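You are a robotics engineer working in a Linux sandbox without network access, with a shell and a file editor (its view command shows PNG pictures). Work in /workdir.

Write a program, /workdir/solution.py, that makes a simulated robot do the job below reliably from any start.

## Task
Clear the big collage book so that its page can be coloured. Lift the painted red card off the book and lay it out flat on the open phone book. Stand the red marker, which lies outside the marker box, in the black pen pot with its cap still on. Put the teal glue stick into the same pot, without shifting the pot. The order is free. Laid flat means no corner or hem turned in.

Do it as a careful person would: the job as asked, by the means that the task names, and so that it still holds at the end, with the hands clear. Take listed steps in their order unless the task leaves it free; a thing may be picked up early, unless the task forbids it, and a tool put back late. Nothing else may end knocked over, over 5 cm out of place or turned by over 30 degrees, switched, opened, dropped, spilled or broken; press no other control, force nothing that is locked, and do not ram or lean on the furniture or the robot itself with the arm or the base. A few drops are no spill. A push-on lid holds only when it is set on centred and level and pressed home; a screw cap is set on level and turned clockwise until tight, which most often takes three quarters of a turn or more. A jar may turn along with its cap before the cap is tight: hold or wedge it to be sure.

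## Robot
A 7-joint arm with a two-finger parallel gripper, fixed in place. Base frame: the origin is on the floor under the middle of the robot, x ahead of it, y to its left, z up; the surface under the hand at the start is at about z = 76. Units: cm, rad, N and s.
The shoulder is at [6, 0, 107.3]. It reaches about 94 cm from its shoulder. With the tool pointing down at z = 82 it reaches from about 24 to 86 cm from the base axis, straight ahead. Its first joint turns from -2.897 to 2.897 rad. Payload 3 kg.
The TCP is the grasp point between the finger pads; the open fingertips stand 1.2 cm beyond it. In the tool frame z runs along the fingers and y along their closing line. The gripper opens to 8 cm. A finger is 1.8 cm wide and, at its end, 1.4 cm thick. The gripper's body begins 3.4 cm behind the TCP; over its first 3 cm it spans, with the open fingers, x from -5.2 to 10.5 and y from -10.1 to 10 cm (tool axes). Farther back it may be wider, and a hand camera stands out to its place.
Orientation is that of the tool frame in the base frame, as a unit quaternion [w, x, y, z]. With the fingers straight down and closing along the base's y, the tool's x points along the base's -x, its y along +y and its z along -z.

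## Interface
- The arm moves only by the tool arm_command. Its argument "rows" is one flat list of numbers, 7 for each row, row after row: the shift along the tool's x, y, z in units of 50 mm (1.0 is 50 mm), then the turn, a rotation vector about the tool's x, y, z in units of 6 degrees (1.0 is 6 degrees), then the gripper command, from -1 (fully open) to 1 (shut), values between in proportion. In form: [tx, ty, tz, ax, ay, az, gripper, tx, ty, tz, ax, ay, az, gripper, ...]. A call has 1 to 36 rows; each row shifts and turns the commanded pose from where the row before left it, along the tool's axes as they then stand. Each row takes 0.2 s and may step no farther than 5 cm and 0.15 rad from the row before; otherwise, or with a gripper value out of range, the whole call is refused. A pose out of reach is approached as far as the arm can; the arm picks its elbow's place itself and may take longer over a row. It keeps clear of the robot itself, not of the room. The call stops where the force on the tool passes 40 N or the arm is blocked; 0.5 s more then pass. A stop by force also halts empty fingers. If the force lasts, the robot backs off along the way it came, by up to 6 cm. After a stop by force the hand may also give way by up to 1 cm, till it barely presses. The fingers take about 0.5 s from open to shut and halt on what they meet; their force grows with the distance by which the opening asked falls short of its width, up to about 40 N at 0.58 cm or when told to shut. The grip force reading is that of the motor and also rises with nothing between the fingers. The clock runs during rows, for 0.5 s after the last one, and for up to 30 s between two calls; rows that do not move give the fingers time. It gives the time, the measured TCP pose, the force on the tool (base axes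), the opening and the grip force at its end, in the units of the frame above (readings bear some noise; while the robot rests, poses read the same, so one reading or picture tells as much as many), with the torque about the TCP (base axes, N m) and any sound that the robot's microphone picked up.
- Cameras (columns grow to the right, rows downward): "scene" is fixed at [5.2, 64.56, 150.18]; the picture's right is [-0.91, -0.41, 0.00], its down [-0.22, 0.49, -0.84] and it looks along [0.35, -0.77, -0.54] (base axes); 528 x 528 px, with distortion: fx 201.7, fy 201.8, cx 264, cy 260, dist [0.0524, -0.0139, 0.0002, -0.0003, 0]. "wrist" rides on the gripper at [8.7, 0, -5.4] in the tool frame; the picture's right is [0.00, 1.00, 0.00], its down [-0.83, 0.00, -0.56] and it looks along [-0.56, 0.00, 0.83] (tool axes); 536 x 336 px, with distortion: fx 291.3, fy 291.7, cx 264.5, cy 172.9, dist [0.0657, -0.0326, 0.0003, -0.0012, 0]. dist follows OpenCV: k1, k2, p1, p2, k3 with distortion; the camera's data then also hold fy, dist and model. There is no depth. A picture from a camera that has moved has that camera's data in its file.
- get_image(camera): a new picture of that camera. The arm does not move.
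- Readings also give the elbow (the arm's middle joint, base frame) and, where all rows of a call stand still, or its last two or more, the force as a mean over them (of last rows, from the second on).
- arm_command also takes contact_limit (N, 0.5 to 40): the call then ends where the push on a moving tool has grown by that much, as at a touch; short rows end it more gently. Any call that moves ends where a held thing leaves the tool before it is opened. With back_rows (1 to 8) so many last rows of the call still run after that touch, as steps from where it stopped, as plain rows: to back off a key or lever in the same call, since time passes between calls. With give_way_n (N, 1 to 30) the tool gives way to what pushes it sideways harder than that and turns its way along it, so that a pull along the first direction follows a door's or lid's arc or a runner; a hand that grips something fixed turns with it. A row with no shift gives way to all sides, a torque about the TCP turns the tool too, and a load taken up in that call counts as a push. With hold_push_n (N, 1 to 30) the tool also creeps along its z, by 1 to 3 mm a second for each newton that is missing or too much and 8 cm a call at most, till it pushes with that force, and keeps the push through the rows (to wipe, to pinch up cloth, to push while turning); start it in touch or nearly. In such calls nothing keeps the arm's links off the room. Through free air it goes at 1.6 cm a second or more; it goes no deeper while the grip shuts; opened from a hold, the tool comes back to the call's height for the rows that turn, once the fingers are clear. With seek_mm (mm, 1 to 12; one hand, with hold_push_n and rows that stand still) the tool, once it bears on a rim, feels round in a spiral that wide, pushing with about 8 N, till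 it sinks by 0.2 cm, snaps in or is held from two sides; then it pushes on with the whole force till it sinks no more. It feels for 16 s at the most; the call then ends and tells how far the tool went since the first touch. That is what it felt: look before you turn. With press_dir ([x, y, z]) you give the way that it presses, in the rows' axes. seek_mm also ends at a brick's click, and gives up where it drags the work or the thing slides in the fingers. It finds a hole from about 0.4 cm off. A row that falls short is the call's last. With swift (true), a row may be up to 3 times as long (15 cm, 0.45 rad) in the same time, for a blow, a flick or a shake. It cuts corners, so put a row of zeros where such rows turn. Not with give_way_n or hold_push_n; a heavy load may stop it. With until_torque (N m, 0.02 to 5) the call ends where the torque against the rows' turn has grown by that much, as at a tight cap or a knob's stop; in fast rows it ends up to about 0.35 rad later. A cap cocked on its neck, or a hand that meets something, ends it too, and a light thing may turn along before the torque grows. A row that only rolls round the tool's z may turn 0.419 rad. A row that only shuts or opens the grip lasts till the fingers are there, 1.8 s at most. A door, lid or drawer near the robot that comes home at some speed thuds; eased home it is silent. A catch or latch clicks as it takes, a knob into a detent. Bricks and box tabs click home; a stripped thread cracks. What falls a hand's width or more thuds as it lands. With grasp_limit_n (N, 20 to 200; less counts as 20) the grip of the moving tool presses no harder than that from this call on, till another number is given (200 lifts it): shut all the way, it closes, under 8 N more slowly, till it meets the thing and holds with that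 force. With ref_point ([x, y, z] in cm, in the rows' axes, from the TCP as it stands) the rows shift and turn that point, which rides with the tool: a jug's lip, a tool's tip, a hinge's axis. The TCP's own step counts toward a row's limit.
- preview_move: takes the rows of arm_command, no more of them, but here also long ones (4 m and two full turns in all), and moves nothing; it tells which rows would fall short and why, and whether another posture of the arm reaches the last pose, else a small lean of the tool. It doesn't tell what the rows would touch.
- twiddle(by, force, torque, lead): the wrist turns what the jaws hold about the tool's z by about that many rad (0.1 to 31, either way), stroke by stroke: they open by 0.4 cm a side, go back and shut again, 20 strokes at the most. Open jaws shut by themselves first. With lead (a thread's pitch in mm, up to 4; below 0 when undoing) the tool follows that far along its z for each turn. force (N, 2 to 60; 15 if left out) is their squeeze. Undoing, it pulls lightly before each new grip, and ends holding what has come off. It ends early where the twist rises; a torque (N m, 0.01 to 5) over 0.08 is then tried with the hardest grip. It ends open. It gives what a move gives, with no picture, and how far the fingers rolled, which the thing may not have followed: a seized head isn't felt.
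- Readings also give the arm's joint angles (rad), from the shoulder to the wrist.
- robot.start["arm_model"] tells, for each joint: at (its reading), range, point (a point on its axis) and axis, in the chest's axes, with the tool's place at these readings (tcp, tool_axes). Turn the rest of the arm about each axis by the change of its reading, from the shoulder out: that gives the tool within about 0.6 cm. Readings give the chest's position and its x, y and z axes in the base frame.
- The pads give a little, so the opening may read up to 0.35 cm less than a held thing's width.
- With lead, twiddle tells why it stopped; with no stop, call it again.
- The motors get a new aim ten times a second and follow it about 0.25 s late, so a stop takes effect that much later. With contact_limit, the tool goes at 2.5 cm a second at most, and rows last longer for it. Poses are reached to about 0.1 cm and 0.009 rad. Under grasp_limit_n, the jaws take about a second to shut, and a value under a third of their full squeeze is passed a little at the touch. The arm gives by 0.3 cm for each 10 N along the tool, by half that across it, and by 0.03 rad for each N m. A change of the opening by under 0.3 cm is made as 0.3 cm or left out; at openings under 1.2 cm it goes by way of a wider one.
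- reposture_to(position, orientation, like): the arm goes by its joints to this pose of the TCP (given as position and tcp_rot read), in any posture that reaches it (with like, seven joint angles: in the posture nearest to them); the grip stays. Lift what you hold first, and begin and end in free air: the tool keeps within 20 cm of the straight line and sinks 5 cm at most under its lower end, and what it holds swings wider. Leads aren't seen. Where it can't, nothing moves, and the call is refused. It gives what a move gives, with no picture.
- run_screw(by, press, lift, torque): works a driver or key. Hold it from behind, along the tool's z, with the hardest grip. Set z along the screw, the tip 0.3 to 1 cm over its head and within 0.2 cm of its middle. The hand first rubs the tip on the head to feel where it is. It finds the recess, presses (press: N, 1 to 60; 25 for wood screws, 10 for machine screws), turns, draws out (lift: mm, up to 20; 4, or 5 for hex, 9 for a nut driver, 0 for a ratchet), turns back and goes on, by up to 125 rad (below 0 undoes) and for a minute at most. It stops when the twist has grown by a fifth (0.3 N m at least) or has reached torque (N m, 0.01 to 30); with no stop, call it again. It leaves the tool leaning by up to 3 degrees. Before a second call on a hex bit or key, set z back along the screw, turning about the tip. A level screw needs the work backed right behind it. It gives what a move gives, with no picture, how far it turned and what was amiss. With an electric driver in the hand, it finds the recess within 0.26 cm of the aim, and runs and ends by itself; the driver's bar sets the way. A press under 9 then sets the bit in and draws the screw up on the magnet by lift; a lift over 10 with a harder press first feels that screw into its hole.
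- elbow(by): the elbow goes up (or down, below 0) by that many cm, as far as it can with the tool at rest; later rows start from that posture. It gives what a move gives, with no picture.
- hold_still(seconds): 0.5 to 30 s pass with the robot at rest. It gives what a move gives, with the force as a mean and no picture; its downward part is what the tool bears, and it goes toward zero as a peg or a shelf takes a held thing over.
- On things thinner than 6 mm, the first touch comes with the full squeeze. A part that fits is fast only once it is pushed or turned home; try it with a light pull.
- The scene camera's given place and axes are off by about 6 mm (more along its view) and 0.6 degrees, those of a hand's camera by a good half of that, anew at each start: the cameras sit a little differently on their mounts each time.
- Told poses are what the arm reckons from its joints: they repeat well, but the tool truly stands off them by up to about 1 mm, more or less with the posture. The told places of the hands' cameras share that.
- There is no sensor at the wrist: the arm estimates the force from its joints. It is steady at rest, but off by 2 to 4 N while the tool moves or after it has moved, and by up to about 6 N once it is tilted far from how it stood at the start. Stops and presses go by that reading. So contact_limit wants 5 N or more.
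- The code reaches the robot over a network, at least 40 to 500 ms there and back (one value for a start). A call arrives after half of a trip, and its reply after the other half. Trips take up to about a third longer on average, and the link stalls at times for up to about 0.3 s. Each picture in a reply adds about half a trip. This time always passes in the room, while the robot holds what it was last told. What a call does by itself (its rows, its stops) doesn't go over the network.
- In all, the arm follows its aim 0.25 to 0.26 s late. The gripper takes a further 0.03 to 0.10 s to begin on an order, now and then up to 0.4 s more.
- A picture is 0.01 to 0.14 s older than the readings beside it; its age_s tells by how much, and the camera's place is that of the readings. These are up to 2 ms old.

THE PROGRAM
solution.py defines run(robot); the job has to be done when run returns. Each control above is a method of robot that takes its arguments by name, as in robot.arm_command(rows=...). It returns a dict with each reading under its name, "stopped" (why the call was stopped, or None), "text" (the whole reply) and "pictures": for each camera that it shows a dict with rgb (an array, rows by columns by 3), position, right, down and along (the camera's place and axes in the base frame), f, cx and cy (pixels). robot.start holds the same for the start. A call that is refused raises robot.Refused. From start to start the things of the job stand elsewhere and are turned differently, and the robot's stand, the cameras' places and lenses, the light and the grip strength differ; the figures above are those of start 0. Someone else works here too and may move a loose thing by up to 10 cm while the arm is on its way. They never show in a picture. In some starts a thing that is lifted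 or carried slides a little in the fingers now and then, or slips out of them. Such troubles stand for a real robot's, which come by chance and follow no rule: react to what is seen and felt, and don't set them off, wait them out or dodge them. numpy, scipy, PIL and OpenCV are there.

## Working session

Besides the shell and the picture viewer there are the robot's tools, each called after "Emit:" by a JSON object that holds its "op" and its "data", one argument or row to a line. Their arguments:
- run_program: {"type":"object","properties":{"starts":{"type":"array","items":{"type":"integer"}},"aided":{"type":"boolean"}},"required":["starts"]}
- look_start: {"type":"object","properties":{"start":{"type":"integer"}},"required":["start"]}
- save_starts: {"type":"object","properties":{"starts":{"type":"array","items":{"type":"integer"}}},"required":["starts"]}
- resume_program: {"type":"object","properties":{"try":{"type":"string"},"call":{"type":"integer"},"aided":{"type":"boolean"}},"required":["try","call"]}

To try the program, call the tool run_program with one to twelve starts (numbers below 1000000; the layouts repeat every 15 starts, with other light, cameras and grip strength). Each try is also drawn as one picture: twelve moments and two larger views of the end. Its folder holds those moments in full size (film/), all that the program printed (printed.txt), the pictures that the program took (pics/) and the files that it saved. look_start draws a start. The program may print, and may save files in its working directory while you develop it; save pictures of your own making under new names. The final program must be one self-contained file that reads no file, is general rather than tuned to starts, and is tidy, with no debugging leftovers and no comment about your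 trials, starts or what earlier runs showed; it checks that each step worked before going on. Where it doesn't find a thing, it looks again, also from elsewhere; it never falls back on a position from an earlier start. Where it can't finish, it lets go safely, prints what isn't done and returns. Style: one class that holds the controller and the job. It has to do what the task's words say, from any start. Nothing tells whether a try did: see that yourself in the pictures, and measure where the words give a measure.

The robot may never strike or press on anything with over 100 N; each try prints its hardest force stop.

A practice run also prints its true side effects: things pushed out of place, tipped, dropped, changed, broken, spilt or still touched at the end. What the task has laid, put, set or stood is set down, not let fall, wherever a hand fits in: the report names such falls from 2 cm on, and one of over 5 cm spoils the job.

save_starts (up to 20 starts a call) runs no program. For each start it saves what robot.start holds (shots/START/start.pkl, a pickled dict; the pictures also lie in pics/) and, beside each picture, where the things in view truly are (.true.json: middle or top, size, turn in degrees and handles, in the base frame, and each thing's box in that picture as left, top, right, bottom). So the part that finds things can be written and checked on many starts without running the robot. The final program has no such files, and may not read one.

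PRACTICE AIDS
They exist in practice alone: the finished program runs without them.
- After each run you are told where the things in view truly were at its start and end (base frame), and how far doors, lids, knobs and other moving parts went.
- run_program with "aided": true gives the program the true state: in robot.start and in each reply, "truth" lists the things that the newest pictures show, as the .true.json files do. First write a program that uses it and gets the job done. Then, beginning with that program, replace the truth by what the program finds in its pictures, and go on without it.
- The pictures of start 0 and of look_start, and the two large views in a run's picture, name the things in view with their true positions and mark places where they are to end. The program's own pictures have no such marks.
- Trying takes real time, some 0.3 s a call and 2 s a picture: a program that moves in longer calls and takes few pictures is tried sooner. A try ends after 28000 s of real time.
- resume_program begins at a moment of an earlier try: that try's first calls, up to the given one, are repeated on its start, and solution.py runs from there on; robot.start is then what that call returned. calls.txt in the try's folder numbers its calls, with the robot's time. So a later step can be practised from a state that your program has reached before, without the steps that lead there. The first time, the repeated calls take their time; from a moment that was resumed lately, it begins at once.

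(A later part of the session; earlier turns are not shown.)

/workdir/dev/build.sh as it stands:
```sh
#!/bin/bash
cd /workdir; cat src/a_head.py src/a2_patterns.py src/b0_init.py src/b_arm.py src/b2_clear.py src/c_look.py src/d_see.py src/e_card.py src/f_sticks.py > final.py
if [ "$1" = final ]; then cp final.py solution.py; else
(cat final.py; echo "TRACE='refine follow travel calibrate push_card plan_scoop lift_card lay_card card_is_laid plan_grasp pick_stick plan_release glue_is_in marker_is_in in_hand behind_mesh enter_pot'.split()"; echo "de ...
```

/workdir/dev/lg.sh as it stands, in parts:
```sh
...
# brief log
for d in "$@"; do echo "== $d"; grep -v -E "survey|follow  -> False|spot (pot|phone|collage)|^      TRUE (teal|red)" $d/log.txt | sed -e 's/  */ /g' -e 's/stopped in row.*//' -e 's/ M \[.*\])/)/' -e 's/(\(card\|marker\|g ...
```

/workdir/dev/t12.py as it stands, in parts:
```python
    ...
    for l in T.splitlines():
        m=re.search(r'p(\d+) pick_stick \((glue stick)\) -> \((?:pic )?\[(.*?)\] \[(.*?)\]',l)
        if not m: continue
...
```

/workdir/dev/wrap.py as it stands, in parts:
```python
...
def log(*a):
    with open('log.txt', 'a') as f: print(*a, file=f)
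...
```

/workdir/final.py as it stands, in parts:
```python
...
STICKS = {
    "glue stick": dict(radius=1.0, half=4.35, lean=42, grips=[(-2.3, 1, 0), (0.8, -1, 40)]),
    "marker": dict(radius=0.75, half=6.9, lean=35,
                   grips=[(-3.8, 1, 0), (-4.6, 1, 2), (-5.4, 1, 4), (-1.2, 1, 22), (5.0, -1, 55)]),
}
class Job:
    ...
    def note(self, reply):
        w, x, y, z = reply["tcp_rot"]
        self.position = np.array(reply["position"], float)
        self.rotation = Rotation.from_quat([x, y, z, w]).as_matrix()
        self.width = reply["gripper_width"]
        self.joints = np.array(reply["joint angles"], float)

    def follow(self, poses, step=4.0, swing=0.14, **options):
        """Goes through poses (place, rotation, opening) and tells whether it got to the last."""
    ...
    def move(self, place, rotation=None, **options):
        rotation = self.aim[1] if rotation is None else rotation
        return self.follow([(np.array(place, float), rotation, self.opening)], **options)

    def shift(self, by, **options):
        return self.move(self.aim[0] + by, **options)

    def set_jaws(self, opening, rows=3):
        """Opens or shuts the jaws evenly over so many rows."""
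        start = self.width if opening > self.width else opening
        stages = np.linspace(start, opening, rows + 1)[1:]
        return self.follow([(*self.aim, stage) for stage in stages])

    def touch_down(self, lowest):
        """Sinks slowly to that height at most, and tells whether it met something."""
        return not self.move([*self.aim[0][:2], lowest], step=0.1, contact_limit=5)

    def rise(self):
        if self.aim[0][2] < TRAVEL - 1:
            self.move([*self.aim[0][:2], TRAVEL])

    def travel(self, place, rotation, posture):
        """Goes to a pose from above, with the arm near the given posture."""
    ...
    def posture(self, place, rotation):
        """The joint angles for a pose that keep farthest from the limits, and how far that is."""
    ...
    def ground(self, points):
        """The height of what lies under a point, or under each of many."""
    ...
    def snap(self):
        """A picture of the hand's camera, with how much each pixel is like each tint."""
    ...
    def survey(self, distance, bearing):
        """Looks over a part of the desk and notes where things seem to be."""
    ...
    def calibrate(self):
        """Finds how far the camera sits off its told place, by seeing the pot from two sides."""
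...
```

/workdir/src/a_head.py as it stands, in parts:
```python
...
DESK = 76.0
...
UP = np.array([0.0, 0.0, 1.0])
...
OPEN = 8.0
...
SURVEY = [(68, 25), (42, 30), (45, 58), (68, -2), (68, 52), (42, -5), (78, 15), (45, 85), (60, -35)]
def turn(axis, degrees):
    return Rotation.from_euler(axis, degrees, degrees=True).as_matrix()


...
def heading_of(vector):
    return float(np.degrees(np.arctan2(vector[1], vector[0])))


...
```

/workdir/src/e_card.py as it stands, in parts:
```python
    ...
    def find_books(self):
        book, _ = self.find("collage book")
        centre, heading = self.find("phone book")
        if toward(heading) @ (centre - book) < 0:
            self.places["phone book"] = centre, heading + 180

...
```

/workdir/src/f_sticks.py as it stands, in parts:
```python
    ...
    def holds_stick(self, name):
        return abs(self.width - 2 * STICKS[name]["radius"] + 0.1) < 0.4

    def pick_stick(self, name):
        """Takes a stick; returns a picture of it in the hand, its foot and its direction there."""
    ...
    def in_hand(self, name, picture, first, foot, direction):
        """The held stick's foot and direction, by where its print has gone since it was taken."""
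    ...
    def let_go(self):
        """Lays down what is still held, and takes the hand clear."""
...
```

```bash
cd /workdir; cat > dev/e14.py <<'E'
def DEV(j):
    j.set_jaws(OPEN); j.survey(*SURVEY[0]); j.survey(*SURVEY[1]); j.calibrate(); j.find_books()
    n='glue stick'
    for lean in (42,42,26,10):
        STICKS[n]['lean']=lean
        try:
            taken=j.pick_stick(n); out=f'LEAN {lean} z0 {j.put_down[0][2]:.2f}'
            def rep(tag):
                f,w=j.in_hand(n,j.snap(),*taken); return f' | {tag} w{j.width:.2f} piv {np.degrees(np.arcsin(np.cross(w,taken[2])[1])):.0f} d {np.linalg.norm(f-taken[1]):.1f}'
            j.shift([-8,0,-14]); out+=rep('up')
            for k in range(2):
                rows=[]
                for _ in range(4): rows+=[0,0,1.2,0,0,0,1, 0,0,0,0,0,0,1, 0,0,-1.2,0,0,0,1, 0,0,0,0,0,0,1, 1.2,0,0,0,0,0,1, 0,0,0,0,0,0,1, -1.2,0,0,0,0,0,1, 0,0,0,0,0,0,1]
                j.note(j.robot.arm_command(rows=rows,swift=True)); out+=rep('shaken')
        except RuntimeError as e: out+=' '+str(e)
        log(out); j.let_go()
E
dev/build.sh e14.py
```

```text
(no output)
```

Emit:
{"op": "run_program", "data": {
  "starts": [74,79,83],
  "aided": true
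}}

```text
start 74: the program ran to its end; ended at 195 s after 100 calls; force stops 0; side effects: none; picture: runs/025_start74/film.png
truly, at the start (base frame, cm): painted red card middle [65.0, 43.2, 78.2], its own corners [[57.9, 53.1, 78.1], [58.0, 33.1, 78.1], [72.2, 33.3, 78.1], [72.0, 53.2, 78.1]], 100% lying open; open phone book top [65.1, 19.6, 77.0], turned -90.0 degrees; red marker middle [42.0, 60.0, 76.9], turned -87.0 degrees; pot top [39.7, 27.4, 76.4], turned -144.0 degrees; teal glue stick middle [83.6, 28.8, 77.3], turned 153.0 degrees; pen pot middle [39.7, 27.4, 80.9], turned -144.0 degrees; cap of the green marker middle [52.6, 55.9, 79.0], turned -179.0 degrees; cap of the blue marker middle [54.4, 56.0, 79.0], turned 0.0 degrees; cap of the orange marker middle [56.2, 56.0, 79.0], turned 1.0 degrees; old phone book middle [65.5, 20.5, 77.0], turned -90.0 degrees; tuck flap of the marker box middle [61.1, 51.2, 78.8], turned to 94.0 degrees (shut 0.0, open 90.0); top page of the phone book middle [65.1, 19.6, 77.0], its own corners [[51.4, 29.0, 77.0], [51.1, 10.4, 77.0], [78.8, 10.1, 77.0], [79.1, 28.7, 77.0]], 100% lying open
truly, at the end (base frame, cm): painted red card middle [65.0, 43.2, 78.2], its own corners [[57.9, 53.1, 78.1], [58.0, 33.1, 78.1], [72.2, 33.3, 78.1], [72.0, 53.2, 78.1]], 100% lying open; open phone book top [65.1, 19.6, 77.0], turned -90.0 degrees; red marker middle [42.0, 60.0, 76.9], turned -87.0 degrees; teal glue stick middle [83.7, 27.1, 77.3], turned 149.0 degrees; pen pot middle [39.7, 27.4, 80.9], turned -144.0 degrees; knob of the teal glue stick middle [81.8, 23.9, 77.3], turned to 177.5 degrees (shut 0.0, open 720.0); cap of the teal glue stick middle [85.4, 29.9, 77.3], turned 149.0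 degrees; old phone book middle [65.5, 20.5, 77.0], turned -90.0 degrees; top page of the phone book middle [65.1, 19.6, 77.0], its own corners [[51.4, 29.0, 77.0], [51.1, 10.4, 77.0], [78.8, 10.1, 77.0], [79.1, 28.7, 77.0]], 100% lying open; green cutting mat middle [69.8, 40.0, 76.1], turned -90.0 degrees; quilt page of the glue book middle [65.7, 43.7, 78.1], turned to -0.0 degrees (shut 0.0, open 180.0); second page of the glue book middle [65.7, 43.7, 78.0], turned to -0.0 degrees (shut 0.0, open 180.0); cap of the plum glue stick middle [99.1, 36.4, 77.0], turned 10.0 degrees; third page of the glue book middle [65.7, 43.7, 77.9], turned to -0.0 degrees (shut 0.0, open 180.0); pink paper tape middle [105.0, 20.0, 131.7], turned -90.0 degrees; big glue book middle [66.3, 43.7, 77.1], turned -90.0 degrees
truly, parts that move: tuck flap of the marker box turns from 0 (shut) to 90 (open) degrees: 94 at the start, 94 to 94 on the way, 94 at the end; quilt page of the glue book turns from 0 (shut) to 180 (open) degrees: -0 at the start, -0 to -0 on the way, -0 at the end; second page of the glue book turns from 0 (shut) to 180 (open) degrees: -0 at the start, -0 to -0 on the way, -0 at the end; third page of the glue book turns from 0 (shut) to 180 (open) degrees: -0 at the start, -0 to -0 on the way, -0 at the end; lid of the marker box turns from 0 (shut) to 180 (open) degrees: 74 at the start, 74 to 74 on the way, 74 at the end; knob of the teal glue stick turns from 0 (shut) to 720 (open) degrees: 180 at the start, 177.5 to 180 on the way, 177.5 at the end; knob of the plum glue stick turns from 0 (shut) to 720 (open) degrees: 180 at the start, 180 to 180 on the way, 180 at the end

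start 79: the program ran to its end; ended at 215 s after 106 calls; force stops 0; side effects: none; picture: runs/025_start79/film.png
truly, at the start (base frame, cm): painted red card middle [65.0, 48.2, 78.2], its own corners [[57.9, 58.1, 78.1], [58.0, 38.1, 78.1], [72.2, 38.3, 78.1], [72.0, 58.2, 78.1]], 100% lying open; open phone book top [65.1, 24.6, 77.0], turned -90.0 degrees; red marker middle [42.0, 65.0, 76.9], turned -87.0 degrees; pot top [28.1, 29.7, 76.4], turned 25.0 degrees; teal glue stick middle [83.6, 33.8, 77.3], turned 153.0 degrees; pen pot middle [28.1, 29.7, 80.9], turned 25.0 degrees; cap of the green marker middle [52.6, 60.9, 79.0], turned -179.0 degrees; cap of the blue marker middle [54.4, 61.0, 79.0], turned 0.0 degrees
truly, at the end (base frame, cm): painted red card middle [65.0, 48.2, 78.2], its own corners [[57.9, 58.1, 78.1], [58.0, 38.1, 78.1], [72.2, 38.3, 78.1], [72.0, 58.2, 78.1]], 100% lying open; open phone book top [65.1, 24.6, 77.0], turned -90.0 degrees; red marker middle [42.0, 65.0, 76.9], turned -87.0 degrees; teal glue stick middle [83.8, 32.9, 77.3], turned 155.0 degrees; pen pot middle [28.1, 29.7, 80.9], turned 25.0 degrees; knob of the teal glue stick middle [82.2, 29.6, 77.3], turned to 180.0 degrees (shut 0.0, open 720.0); cap of the teal glue stick middle [85.2, 35.9, 77.3], turned 155.0 degrees; old phone book middle [65.5, 25.5, 77.0], turned -90.0 degrees; top page of the phone book middle [65.1, 24.6, 77.0], its own corners [[51.4, 34.0, 77.0], [51.1, 15.4, 77.0], [78.8, 15.1, 77.0], [79.1, 33.7, 77.0]], 100% lying open; green cutting mat middle [69.8, 45.0, 76.1], turned -90.0 degrees; quilt page of the glue book middle [65.7, 48.7, 78.1], turned to -0.0 degrees (shut 0.0, open 180.0); second page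 of the glue book middle [65.7, 48.7, 78.0], turned to -0.0 degrees (shut 0.0, open 180.0); third page of the glue book middle [65.7, 48.7, 77.9], turned to -0.0 degrees (shut 0.0, open 180.0); cap of the plum glue stick middle [99.1, 41.4, 77.0], turned 10.0 degrees; big glue book middle [66.3, 48.7, 77.1], turned -90.0 degrees; plum glue stick middle [98.6, 44.7, 77.0], turned 10.0 degrees
truly, parts that move: tuck flap of the marker box turns from 0 (shut) to 90 (open) degrees: 94 at the start, 94 to 94 on the way, 94 at the end; quilt page of the glue book turns from 0 (shut) to 180 (open) degrees: -0 at the start, -0 to -0 on the way, -0 at the end; second page of the glue book turns from 0 (shut) to 180 (open) degrees: -0 at the start, -0 to -0 on the way, -0 at the end; third page of the glue book turns from 0 (shut) to 180 (open) degrees: -0 at the start, -0 to -0 on the way, -0 at the end; lid of the marker box turns from 0 (shut) to 180 (open) degrees: 74 at the start, 74 to 74 on the way, 74 at the end; knob of the teal glue stick turns from 0 (shut) to 720 (open) degrees: 180 at the start, 180 to 180 on the way, 180 at the end; knob of the plum glue stick turns from 0 (shut) to 720 (open) degrees: 180 at the start, 180 to 180 on the way, 180 at the end

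start 83: the program ran to its end; ended at 225 s after 108 calls; force stops 0; side effects: none; picture: runs/025_start83/film.png
truly, at the start (base frame, cm): painted red card middle [65.0, 38.2, 78.2], its own corners [[57.9, 48.1, 78.1], [58.0, 28.1, 78.1], [72.2, 28.3, 78.1], [72.0, 48.2, 78.1]], 100% lying open; open phone book top [65.1, 14.6, 77.0], turned -90.0 degrees; red marker middle [42.0, 55.0, 76.9], turned -87.0 degrees; pot top [41.1, 17.2, 76.4], turned -61.0 degrees; teal glue stick middle [83.6, 23.8, 77.3], turned 153.0 degrees; pen pot middle [41.1, 17.2, 80.9], turned -61.0 degrees; striped paper tape middle [59.5, 2.3, 76.7], turned -90.0 degrees; top page of the phone book middle [65.1, 14.6, 77.0], its own corners [[51.4, 24.0, 77.0], [51.1, 5.4, 77.0], [78.8, 5.1, 77.0], [79.1, 23.7, 77.0]], 100% lying open; old phone book middle [65.5, 15.5, 77.0], turned -90.0 degrees
truly, at the end (base frame, cm): painted red card middle [65.0, 38.2, 78.2], its own corners [[57.9, 48.1, 78.1], [58.0, 28.1, 78.1], [72.2, 28.3, 78.1], [72.0, 48.2, 78.1]], 100% lying open; open phone book top [65.1, 14.6, 77.0], turned -90.0 degrees; red marker middle [42.0, 55.0, 76.9], turned -87.0 degrees; pot top [41.1, 17.2, 76.4], turned -61.0 degrees; teal glue stick middle [83.5, 23.5, 77.3], turned 155.0 degrees; pen pot middle [41.1, 17.2, 80.9], turned -61.0 degrees; knob of the teal glue stick middle [82.0, 20.1, 77.3], turned to 181.1 degrees (shut 0.0, open 720.0); cap of the teal glue stick middle [84.9, 26.5, 77.3], turned 155.0 degrees; old phone book middle [65.4, 15.5, 77.0], turned -90.0 degrees; top page of the phone book middle [65.1, 14.6, 77.0], its own corners [[51.3, 24.0, 77.0], [51.1, 5.4, 77.0], [78.8, 5.1, 77.0], [79.0, 23.7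, 77.0]], 100% lying open; green cutting mat middle [69.8, 35.0, 76.1], turned -90.0 degrees; quilt page of the glue book middle [65.7, 38.7, 78.1], turned to -0.0 degrees (shut 0.0, open 180.0); second page of the glue book middle [65.7, 38.7, 78.0], turned to -0.0 degrees (shut 0.0, open 180.0); cap of the plum glue stick middle [99.1, 31.4, 77.0], turned 10.0 degrees; third page of the glue book middle [65.7, 38.7, 77.9], turned to -0.0 degrees (shut 0.0, open 180.0); pink paper tape middle [105.0, 15.0, 131.7], turned -90.0 degrees
truly, parts that move: quilt page of the glue book turns from 0 (shut) to 180 (open) degrees: -0 at the start, -0 to -0 on the way, -0 at the end; second page of the glue book turns from 0 (shut) to 180 (open) degrees: -0 at the start, -0 to -0 on the way, -0 at the end; third page of the glue book turns from 0 (shut) to 180 (open) degrees: -0 at the start, -0 to -0 on the way, -0 at the end; tuck flap of the marker box turns from 0 (shut) to 90 (open) degrees: 94 at the start, 94 to 94 on the way, 94 at the end; lid of the marker box turns from 0 (shut) to 180 (open) degrees: 74 at the start, 74 to 74 on the way, 74 at the end; knob of the teal glue stick turns from 0 (shut) to 720 (open) degrees: 180 at the start, 180 to 181.1 on the way, 181.1 at the end; knob of the plum glue stick turns from 0 (shut) to 720 (open) degrees: 180 at the start, 180 to 180 on the way, 180 at the end
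```

```bash
cd /workdir; grep -h LEAN runs/025_*/log.txt; dev/build.sh
```

```text
LEAN 42 z0 77.91 the glue stick slipped out of the fingers
LEAN 42 z0 77.91 | up w1.84 piv -1 d 0.1 | shaken w1.84 piv 1 d 0.1 | shaken w1.84 piv 10 d 1.4
LEAN 26 z0 77.91 | up w1.83 piv 4 d 0.5 | shaken w1.81 piv 6 d 0.6 | shaken w1.81 piv 19 d 2.2
LEAN 26 z0 77.91 | up w1.83 piv 4 d 0.5 | shaken w1.81 piv 6 d 0.6 | shaken w1.81 piv 19 d 2.2 there is no room to take the glue stick
LEAN 42 z0 77.90 | up w1.85 piv 6 d 0.6 | shaken w1.85 piv 10 d 1.2 | shaken w1.85 piv 18 d 2.2
LEAN 42 z0 77.87 | up w1.88 piv 2 d 0.2 | shaken w1.88 piv 3 d 0.3 | shaken w1.85 piv 10 d 1.1
LEAN 26 z0 77.86 | up w1.85 piv 5 d 0.6 | shaken w1.85 piv 7 d 0.9 | shaken w1.85 piv 16 d 1.8
LEAN 26 z0 77.86 | up w1.85 piv 5 d 0.6 | shaken w1.85 piv 7 d 0.9 | shaken w1.85 piv 16 d 1.8 there is no room to take the glue stick
LEAN 42 z0 77.92 | up w1.83 piv 4 d 0.5 | shaken w1.83 piv 8 d 1.0 | shaken w1.83 piv 29 d 3.6
LEAN 42 z0 77.92 | up w1.83 piv -3 d 0.3 | shaken w1.83 piv 8 d 1.1 | shaken w1.83 piv 9 d 1.1
LEAN 26 z0 77.92 | up w1.83 piv 2 d 0.3 | shaken w1.83 piv 0 d 0.0 | shaken w1.83 piv 7 d 0.7
LEAN 26 z0 77.92 | up w1.83 piv 2 d 0.3 | shaken w1.83 piv 0 d 0.0 | shaken w1.83 piv 7 d 0.7 there is no room to take the glue stick
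```

```bash
cd /workdir; cat > dev/e14.py <<'E'
def DEV(j):
    j.set_jaws(OPEN); j.survey(*SURVEY[0]); j.survey(*SURVEY[1]); j.calibrate(); j.find_books()
    n='glue stick'; cfg={}; sj=j.set_jaws
    def set_jaws(o,rows=3):
        if o: return sj(o,rows)
        j.shift(UP*(cfg['lift']-0.15)); return j.follow([(*j.aim,0)]*7,grasp_limit_n=cfg['force'])
    j.set_jaws=set_jaws
    for lean,lift,force,along in 2*[(42,.15,200,-2.3),(42,.15,20,-2.3),(42,-.05,200,-2.3),(42,.15,200,-1),(30,0,20,-2.3),(22,0,200,-2.3),(42,.45,200,-2.3)]:
        STICKS[n].update(lean=lean,grips=[(along,1,0)]); cfg.update(lift=lift,force=force); out=f'LEAN {lean} {lift} {force} {along}'
        try:
            taken=j.pick_stick(n); out+=f' z{j.put_down[0][2]:.2f} w{j.width:.2f}'
            def rep(tag):
                f,w=j.in_hand(n,j.snap(),*taken); return f' {tag} {np.degrees(np.arcsin(np.cross(w,taken[2])[1])):.0f}/{np.linalg.norm(f-taken[1]):.1f}'
            j.shift([-8,0,-12]); out+=rep('up')
            j.robot.hold_still(seconds=12); out+=rep('still')
            for k in range(2):
                j.follow([(j.aim[0]+d,j.aim[1],0) for d in ([-12,0,0],[0,0,8],[-12,-10,0],[0,0,0])]); out+=rep('moved')
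        except RuntimeError as e: out+=' '+str(e)
        log(out); j.let_go()
E
dev/build.sh e14.py
```

```text
(no output)
```

Emit:
{"op": "run_program", "data": {
  "starts": [74,78,83],
  "aided": true
}}

```text
start 74: the program ran to its end; ended at 969 s after 447 calls; force stops 0; side effects: none; picture: runs/026_start74/film.png
truly, at the start (base frame, cm): painted red card middle [65.0, 43.2, 78.2], its own corners [[57.9, 53.1, 78.1], [58.0, 33.1, 78.1], [72.2, 33.3, 78.1], [72.0, 53.2, 78.1]], 100% lying open; open phone book top [65.1, 19.6, 77.0], turned -90.0 degrees; red marker middle [42.0, 60.0, 76.9], turned -87.0 degrees; pot top [39.7, 27.4, 76.4], turned -144.0 degrees; teal glue stick middle [83.6, 28.8, 77.3], turned 153.0 degrees; pen pot middle [39.7, 27.4, 80.9], turned -144.0 degrees; cap of the green marker middle [52.6, 55.9, 79.0], turned -179.0 degrees; cap of the blue marker middle [54.4, 56.0, 79.0], turned 0.0 degrees; cap of the orange marker middle [56.2, 56.0, 79.0], turned 1.0 degrees; old phone book middle [65.5, 20.5, 77.0], turned -90.0 degrees; tuck flap of the marker box middle [61.1, 51.2, 78.8], turned to 94.0 degrees (shut 0.0, open 90.0); top page of the phone book middle [65.1, 19.6, 77.0], its own corners [[51.4, 29.0, 77.0], [51.1, 10.4, 77.0], [78.8, 10.1, 77.0], [79.1, 28.7, 77.0]], 100% lying open
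truly, at the end (base frame, cm): painted red card middle [65.0, 43.2, 78.2], its own corners [[57.9, 53.1, 78.1], [58.0, 33.1, 78.1], [72.2, 33.3, 78.1], [72.0, 53.2, 78.1]], 100% lying open; open phone book top [65.1, 19.6, 77.0], turned -90.0 degrees; red marker middle [42.0, 60.0, 76.9], turned -87.0 degrees; teal glue stick middle [76.8, 24.3, 77.9], turned 158.0 degrees; pen pot middle [39.7, 27.4, 80.9], turned -144.0 degrees; knob of the teal glue stick middle [75.4, 20.9, 78.0], turned to 178.3 degrees (shut 0.0, open 720.0); cap of the teal glue stick middle [78.1, 27.4, 77.9], turned 158.0 degrees; top page of the phone book middle [65.1, 19.6, 77.0], its own corners [[51.4, 29.1, 77.0], [51.2, 10.4, 77.0], [78.9, 10.1, 77.0], [79.1, 28.7, 77.0]], 100% lying open; old phone book middle [65.5, 20.5, 77.0], turned -90.0 degrees; torn snippet of cream paper middle [66.9, 12.6, 77.0], its own corners [[66.2, 13.4, 77.0], [66.0, 12.3, 77.0], [67.6, 11.9, 77.0], [67.9, 13.0, 77.0]], 100% lying open; blue paper tape middle [76.0, 3.0, 76.7], turned -90.0 degrees; green cutting mat middle [69.8, 40.0, 76.1], turned -90.0 degrees; quilt page of the glue book middle [65.7, 43.7, 78.1], turned to -0.0 degrees (shut 0.0, open 180.0); striped paper tape middle [59.5, 7.3, 76.7], turned -90.0 degrees; second page of the glue book middle [65.7, 43.7, 78.0], turned to -0.0 degrees (shut 0.0, open 180.0); third page of the glue book middle [65.7, 43.7, 77.9], turned to -0.0 degrees (shut 0.0, open 180.0)
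truly, parts that move: tuck flap of the marker box turns from 0 (shut) to 90 (open) degrees: 94 at the start, 94 to 94 on the way, 94 at the end; quilt page of the glue book turns from 0 (shut) to 180 (open) degrees: -0 at the start, -0 to -0 on the way, -0 at the end; second page of the glue book turns from 0 (shut) to 180 (open) degrees: -0 at the start, -0 to -0 on the way, -0 at the end; third page of the glue book turns from 0 (shut) to 180 (open) degrees: -0 at the start, -0 to -0 on the way, -0 at the end; lid of the marker box turns from 0 (shut) to 180 (open) degrees: 74 at the start, 74 to 74 on the way, 74 at the end; knob of the teal glue stick turns from 0 (shut) to 720 (open) degrees: 180 at the start, 178.2 to 180.9 on the way, 178.3 at the end; knob of the plum glue stick turns from 0 (shut) to 720 (open) degrees: 180 at the start, 180 to 180 on the way, 180 at the end; stapler arm turns from 0 (shut) to 7 (open) degrees: -0 at the start, -0 to -0 on the way, -0 at the end

start 78: the program ran to its end; ended at 833 s after 429 calls; force stops 0; side effects: none; picture: runs/026_start78/film.png
truly, at the start (base frame, cm): painted red card middle [65.0, 33.2, 78.2], its own corners [[57.8, 43.1, 78.1], [58.0, 23.1, 78.1], [72.2, 23.3, 78.1], [72.0, 43.3, 78.1]], 100% lying open; open phone book top [65.1, 9.6, 77.0], turned -90.0 degrees; red marker middle [41.9, 50.0, 76.9], turned -87.0 degrees; teal glue stick middle [83.6, 18.8, 77.3], turned 153.0 degrees; pen pot middle [31.1, 18.4, 80.9], turned 54.0 degrees; striped paper tape middle [59.5, -2.7, 76.7], turned -90.0 degrees; top page of the phone book middle [65.1, 9.6, 77.0], its own corners [[51.4, 19.1, 77.0], [51.1, 0.4, 77.0], [78.8, 0.1, 77.0], [79.1, 18.7, 77.0]],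 100% lying open; torn snippet of cream paper middle [66.9, 2.6, 77.0], its own corners [[66.2, 3.4, 77.0], [66.0, 2.3, 77.0], [67.6, 1.9, 77.0], [67.9, 3.0, 77.0]], 100% lying open; old phone book middle [65.5, 10.5, 77.0], turned -90.0 degrees
truly, at the end (base frame, cm): painted red card middle [65.0, 33.2, 78.2], its own corners [[57.8, 43.1, 78.1], [58.0, 23.1, 78.1], [72.2, 23.3, 78.1], [72.0, 43.3, 78.1]], 100% lying open; open phone book top [64.7, 9.6, 77.0], turned -89.0 degrees; red marker middle [41.9, 50.0, 76.9], turned -87.0 degrees; teal glue stick middle [81.5, 17.5, 77.3], turned 151.0 degrees; pen pot middle [31.1, 18.4, 80.9], turned 54.0 degrees; knob of the teal glue stick middle [79.7, 14.3, 77.3], turned to 174.5 degrees (shut 0.0, open 720.0); cap of the teal glue stick middle [83.1, 20.4, 77.3], turned 151.0 degrees; top page of the phone book middle [64.7, 9.6, 77.0], its own corners [[50.9, 18.9, 77.0], [50.9, 0.2, 77.0], [78.6, 0.2, 77.0], [78.6, 18.9, 77.0]], 100% lying open; old phone book middle [65.1, 10.5, 77.0], turned -89.0 degrees; green cutting mat middle [69.8, 30.0, 76.1], turned -90.0 degrees; pink paper tape middle [105.0, 10.0, 131.7], turned -90.0 degrees; cap of the plum glue stick middle [99.1, 26.5, 77.0], turned 10.0 degrees; quilt page of the glue book middle [65.7, 33.7, 78.1], turned to -0.0 degrees (shut 0.0, open 180.0); second page of the glue book middle [65.7, 33.7, 78.0], turned to -0.0 degrees (shut 0.0, open 180.0); third page of the glue book middle [65.7, 33.7, 77.9], turned to -0.0 degrees (shut 0.0, open 180.0); blue paper tape middle [76.0, -7.0, 76.7], turned -90.0 degrees
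truly, parts that move: quilt page of the glue book turns from 0 (shut) to 180 (open) degrees: -0 at the start, -0 to -0 on the way, -0 at the end; second page of the glue book turns from 0 (shut) to 180 (open) degrees: -0 at the start, -0 to -0 on the way, -0 at the end; third page of the glue book turns from 0 (shut) to 180 (open) degrees: -0 at the start, -0 to -0 on the way, -0 at the end; tuck flap of the marker box turns from 0 (shut) to 90 (open) degrees: 94 at the start, 94 to 94 on the way, 94 at the end; lid of the marker box turns from 0 (shut) to 180 (open) degrees: 74 at the start, 74 to 74 on the way, 74 at the end; knob of the teal glue stick turns from 0 (shut) to 720 (open) degrees: 180 at the start, 174.5 to 183.5 on the way, 174.5 at the end; knob of the plum glue stick turns from 0 (shut) to 720 (open) degrees: 180 at the start, 180 to 180 on the way, 180 at the end

start 83: the program ran to its end; ended at 905 s after 436 calls; force stops 0; side effects: none; picture: runs/026_start83/film.png
truly, at the start (base frame, cm): painted red card middle [65.0, 38.2, 78.2], its own corners [[57.9, 48.1, 78.1], [58.0, 28.1, 78.1], [72.2, 28.3, 78.1], [72.0, 48.2, 78.1]], 100% lying open; open phone book top [65.1, 14.6, 77.0], turned -90.0 degrees; red marker middle [42.0, 55.0, 76.9], turned -87.0 degrees; pot top [41.1, 17.2, 76.4], turned -61.0 degrees; teal glue stick middle [83.6, 23.8, 77.3], turned 153.0 degrees; pen pot middle [41.1, 17.2, 80.9], turned -61.0 degrees; striped paper tape middle [59.5, 2.3, 76.7], turned -90.0 degrees; top page of the phone book middle [65.1, 14.6, 77.0], its own corners [[51.4, 24.0, 77.0], [51.1, 5.4, 77.0], [78.8, 5.1, 77.0], [79.1, 23.7, 77.0]], 100% lying open; old phone book middle [65.5, 15.5, 77.0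], turned -90.0 degrees
truly, at the end (base frame, cm): painted red card middle [65.0, 38.2, 78.2], its own corners [[57.9, 48.1, 78.1], [58.0, 28.1, 78.1], [72.2, 28.3, 78.1], [72.0, 48.2, 78.1]], 100% lying open; open phone book top [65.0, 14.6, 77.0], turned -90.0 degrees; red marker middle [42.0, 55.0, 76.9], turned -87.0 degrees; pot top [41.1, 17.2, 76.4], turned -61.0 degrees; teal glue stick middle [80.7, 19.8, 77.3], turned -1.0 degrees; pen pot middle [41.1, 17.2, 80.9], turned -61.0 degrees; knob of the teal glue stick middle [80.8, 23.6, 77.3], turned to 173.9 degrees (shut 0.0, open 720.0); cap of the teal glue stick middle [80.7, 16.5, 77.3], turned -2.0 degrees; old phone book middle [65.4, 15.5, 77.0], turned -90.0 degrees; top page of the phone book middle [65.0, 14.6, 77.0], its own corners [[51.3, 24.0, 77.0], [51.1, 5.4, 77.0], [78.8, 5.2, 77.0], [79.0, 23.8, 77.0]], 100% lying open; green cutting mat middle [69.8, 35.0, 76.1], turned -90.0 degrees; quilt page of the glue book middle [65.7, 38.7, 78.1], turned to -0.0 degrees (shut 0.0, open 180.0); second page of the glue book middle [65.7, 38.7, 78.0], turned to -0.0 degrees (shut 0.0, open 180.0); third page of the glue book middle [65.7, 38.7, 77.9], turned to -0.0 degrees (shut 0.0, open 180.0); cap of the plum glue stick middle [99.1, 31.4, 77.0], turned 10.0 degrees; big glue book middle [66.3, 38.7, 77.1], turned -90.0 degrees
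truly, parts that move: quilt page of the glue book turns from 0 (shut) to 180 (open) degrees: -0 at the start, -0 to -0 on the way, -0 at the end; second page of the glue book turns from 0 (shut) to 180 (open) degrees: -0 at the start, -0 to -0 on the way, -0 at the end; third page of the glue book turns from 0 (shut) to 180 (open) degrees: -0 at the start, -0 to -0 on the way, -0 at the end; tuck flap of the marker box turns from 0 (shut) to 90 (open) degrees: 94 at the start, 94 to 94 on the way, 94 at the end; lid of the marker box turns from 0 (shut) to 180 (open) degrees: 74 at the start, 74 to 74 on the way, 74 at the end; knob of the teal glue stick turns from 0 (shut) to 720 (open) degrees: 180 at the start, 173.9 to 180.9 on the way, 173.9 at the end; knob of the plum glue stick turns from 0 (shut) to 720 (open) degrees: 180 at the start, 180 to 180 on the way, 180 at the end
```

```bash
cd /workdir; grep LEAN runs/026_*/log.txt | sed 's/runs.026_start//; s/.log.txt:LEAN//' | sort -k2,5 -s; dev/build.sh
```

```text
74 22 0 200 -2.3 z78.54 w1.83 up -1/0.3 still -1/0.2 moved -0/0.2 moved -1/0.1
74 22 0 200 -2.3 z78.53 w1.81 up 1/0.2 still 1/0.1 moved 3/0.3 moved 6/0.8
78 22 0 200 -2.3 z78.41 w1.82 up 2/0.3 still 1/0.2 moved 1/0.1 moved 4/0.6
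78 22 0 200 -2.3 z78.52 w1.78 up 5/0.4 still -1/0.2 moved 7/0.8 moved 7/0.8
83 22 0 200 -2.3 z78.47 w0.00 the glue stick slipped out of the fingers
83 22 0 200 -2.3 z78.49 w1.83 up 7/0.8 still 2/0.2 moved 7/0.8 moved 5/0.7
74 30 0 20 -2.3 z78.89 w0.00 the glue stick slipped out of the fingers
74 30 0 20 -2.3 z78.58 w1.88 up -0/0.1 still -0/0.1 moved -0/0.1 moved 2/0.2
78 30 0 20 -2.3 z77.81 w1.85 up 2/0.2 still 4/0.5 moved -1/0.1 moved 2/0.3
78 30 0 20 -2.3 z78.55 w1.82 up 6/0.6 still 5/0.5 moved 6/0.6 moved 7/0.8
83 30 0 20 -2.3 z78.58 w1.83 up 1/0.2 still 2/0.3 moved 1/0.1 moved -1/0.1
83 30 0 20 -2.3 z78.50 w1.83 up 2/0.3 still 1/0.2 moved 4/0.5 moved 11/1.4
74 42 -0.05 200 -2.3 z78.57 w1.84 up 2/0.2 still 2/0.2 moved 2/0.3 moved 4/0.5
74 42 -0.05 200 -2.3 z78.55 w1.84 up 3/0.4 still 3/0.4 moved 6/0.7 moved 6/0.8
78 42 -0.05 200 -2.3 z77.80 w1.85 up 0/0.0 still 0/0.0 moved -1/0.0 moved 0/0.0
78 42 -0.05 200 -2.3 z78.51 w1.78 up 1/0.1 still 2/0.2 moved 1/0.2 moved 3/0.3
83 42 -0.05 200 -2.3 z78.44 w1.83 up 2/0.3 still 5/0.5 moved 8/1.0 moved 15/1.8
83 42 -0.05 200 -2.3 z78.46 w1.83 up 3/0.3 still 3/0.3 moved 7/0.8 moved 10/1.2
74 42 0.15 20 -2.3 z77.90 w0.55 the glue stick slipped out of the fingers
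74 42 0.15 20 -2.3 z78.67 w1.87 up 5/0.7 still 6/0.7 moved 11/1.3 moved 11/1.3
78 42 0.15 20 -2.3 z77.88 w1.89 up 0/0.1 still -1/0.0 moved -2/0.2 moved -2/0.2
78 42 0.15 20 -2.3 z78.63 w0.00 the glue stick slipped out of the fingers
83 42 0.15 20 -2.3 z78.69 w1.83 up 2/0.4 still 5/0.5 moved 4/0.5 moved 5/0.5
83 42 0.15 20 -2.3 z78.53 w1.83 up 4/0.4 still 4/0.4 moved 5/0.6 moved 7/0.8
74 42 0.15 200 -1 z78.68 w1.83 up -1/0.1 still -1/0.1 moved -1/0.1 moved 9/1.0
74 42 0.15 200 -1 z78.65 w1.84 up 2/0.1 still 0/0.0 moved 4/0.4 moved 2/0.3
78 42 0.15 200 -1 z77.90 w1.82 up 1/0.1 still -2/0.2 moved 1/0.2 moved 4/0.3
78 42 0.15 200 -1 z78.65 w1.78 up 6/0.5 still 6/0.5 moved 6/0.6 moved 5/0.5
83 42 0.15 200 -1 z77.96 w1.87 up -8/0.8 still 8/0.7 moved -8/0.7 moved 8/0.7
83 42 0.15 200 -1 z78.67 w1.79 up 7/0.7 still 8/0.8 moved 14/1.3 moved 12/1.1
74 42 0.15 200 -2.3 z77.94 w1.84 up -1/0.1 still 3/0.4 moved 2/0.4 moved 6/0.8
74 42 0.15 200 -2.3 z78.66 w1.81 up 1/0.1 still -0/0.1 moved 3/0.4 moved 6/0.7
78 42 0.15 200 -2.3 z77.91 w1.85 up 1/0.1 still 1/0.1 moved 2/0.3 moved 6/0.8
78 42 0.15 200 -2.3 z78.62 w1.78 up 3/0.3 still 2/0.2 moved 2/0.2 moved 2/0.2
83 42 0.15 200 -2.3 z77.93 w0.00 the glue stick slipped out of the fingers
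83 42 0.15 200 -2.3 z78.52 w1.83 up -0/0.1 still -0/0.1 moved -0/0.1 moved 2/0.2
74 42 0.45 200 -2.3 z79.00 w1.81 up -1/0.1 still -1/0.1 moved -1/0.1 moved 0/0.0
74 42 0.45 200 -2.3 z78.96 w1.81 up 3/0.4 still 2/0.2 moved 5/0.5 moved 5/0.5
78 42 0.45 200 -2.3 z78.30 w0.00 the glue stick slipped out of the fingers
78 42 0.45 200 -2.3 the fingers missed the glue stick
83 42 0.45 200 -2.3 z78.85 w1.72 up 7/0.9 still 7/1.0 moved 12/1.6 moved 19/2.4
83 42 0.45 200 -2.3 the fingers missed the glue stick
```

```bash
cd /workdir; grep -h -B3 -A1 "held thing" runs/025_*/log.txt runs/026_*/log.txt | grep -v -E "follow|refine|plan_grasp" | sed 's/  */ /g; s/stopped in row/row/; s/: the .*//' | cut -c1-120; grep -c "stop" runs/026_*/log.txt; grep -B8 "w0.55" runs/026_start74/log.txt | cut -c1-150
```

```text
 stop 27 arm_command [82.34, 26.57, 77.8] [0.4, -1.1, 0.6] row 13
 stop 31 arm_command [82.31, 26.58, 80.95] [1.8, 0.1, 1.7] row 4
--
 stop 59 arm_command [82.24, 26.72, 77.8] [-0.6, 0.1, -0.1] row 14
 stop 65 arm_command [82.21, 26.73, 103.79] [-0.8, -2.6, 0.3] row 7
 SOUND 65 None
--
 stop 147 arm_command [76.99, 22.8, 78.85] [-0.7, -2.7, 0.3] row 10
 stop 153 arm_command [77.0, 22.75, 99.68] [-1.0, -3.0, -0.5] row 5
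 SOUND 153 None
--
 stop 219 arm_command [81.84, 16.77, 77.88] [1.1, -2.1, 0.5] row 12
 stop 224 arm_command [81.8, 16.79, 82.35] [-0.8, -0.8, -2.5] row 5
--
 stop 273 arm_command [80.75, 16.26, 78.54] [-1.3, -2.0, -0.9] row 5
 stop 278 arm_command [80.8, 16.32, 82.65] [-0.7, -0.7, -1.8] row 5
--
 stop 27 arm_command [82.34, 21.34, 77.83] [-0.5, -1.3, 1.6] row 13
 stop 32 arm_command [82.36, 21.38, 81.93] [-0.8, 0.9, 0.4] row 5
--
 stop 177 arm_command [82.33, 20.1, 78.52] [0.1, 0.4, 1.0] row 7
 stop 183 arm_command [82.18, 20.05, 101.43] [0.0, 0.2, 0.7] row 5
 SOUND 183 None
runs/026_start74/log.txt:24
runs/026_start78/log.txt:18
runs/026_start83/log.txt:19
   stop 59 arm_command [82.24, 26.72, 77.8] [-0.6, 0.1, -0.1] stopped in row 14: the force on the tool changed by as much as was ask
120s c59 p14 follow  -> False ([82.24 26.72 77.8 ] 3.27)
   stop 65 arm_command [82.21, 26.73, 103.79] [-0.8, -2.6, 0.3] stopped in row 7: the held thing left the tool; the commanded pose is 
   SOUND 65 None
129s c65 p15 follow  -> False ([ 82.21  26.73 103.79] 0.55)
129s c65 p15 pick_stick (glue stick) -> (pic [ 4.58 -0.    4.94] [ 0.74 -0.    0.67]) ([ 82.21  26.73 103.79] 0.55)
      TRUE teal glue stick [77.1, 20.2, 77.9] -179.0 90  in tool [-12.63   5.49   7.38]
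131s c67 in_hand (glue stick pic pic [ 4.58 -0.    4.94] [ 0.74 -0.    0.67]) RAISED RuntimeError('the glue stick slipped out of the fingers')
LEAN 42 0.15 20 -2.3 z77.90 w0.55 the glue stick slipped out of the fingers
```

```bash
cd /workdir; cat > dev/e14.py <<'E'
def DEV(j):
    j.set_jaws(OPEN); j.survey(*SURVEY[0]); j.survey(*SURVEY[1]); j.calibrate(); j.find_books()
    for n,leans,spot,grip in (('glue stick',(42,0,20,42,0,20),[42,-8],-2.3),('marker',(11,35),[34,-16],-3.8)):
      STICKS[n]['grips']=[(grip,1,0),(-grip,-1,0)]
      for lean in (STICKS[n]['lean'],*leans):
        STICKS[n]['lean']=lean; done=0; out=[]; fails=0
        while done<7 and fails<3:
            try: taken=j.pick_stick(n)
            except RuntimeError as e: out.append('X'); fails+=1; j.let_go(); continue
            done+=1
            if not j.holds_stick(n): out.append(f'S{j.position[2]:.0f}'); j.let_go(); continue
            out.append('.'); p,r,q=j.put_down
            if np.linalg.norm(p[:2]-spot)>7:
                r=turn('z',-heading_of(r@taken[2])+20)@r; p=np.array([*spot,p[2]-(j.ground(j.places[n][0])-DESK)-.3]); q=j.posture(p,r)[0]
                j.travel(p+UP*8,r,q)
                if not j.holds_stick(n): out.append('T'); j.let_go(); continue
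                j.move(p+UP); j.touch_down(p[2]-.5); j.places[n]=j.position+r@(taken[1]-taken[2]*STICKS[n]['half']),20; j.put_down=None; j.let_go()
                if not leans.count(lean) or done==1: break
                continue
            while done<7:
                j.move(p+UP); j.move(p,step=.3); j.set_jaws(j.width+1.5); j.set_jaws(0); done+=1
                if not j.holds_stick(n): out.append('M'); break
                j.shift(UP*4,step=1.0); j.rise()
                if not j.holds_stick(n): out.append(f'S{j.position[2]:.0f}'); break
                out.append('.')
            j.let_go()
        log('LEAN',n,lean,''.join(out))
E
dev/build.sh e14.py
```

```text
(no output)
```

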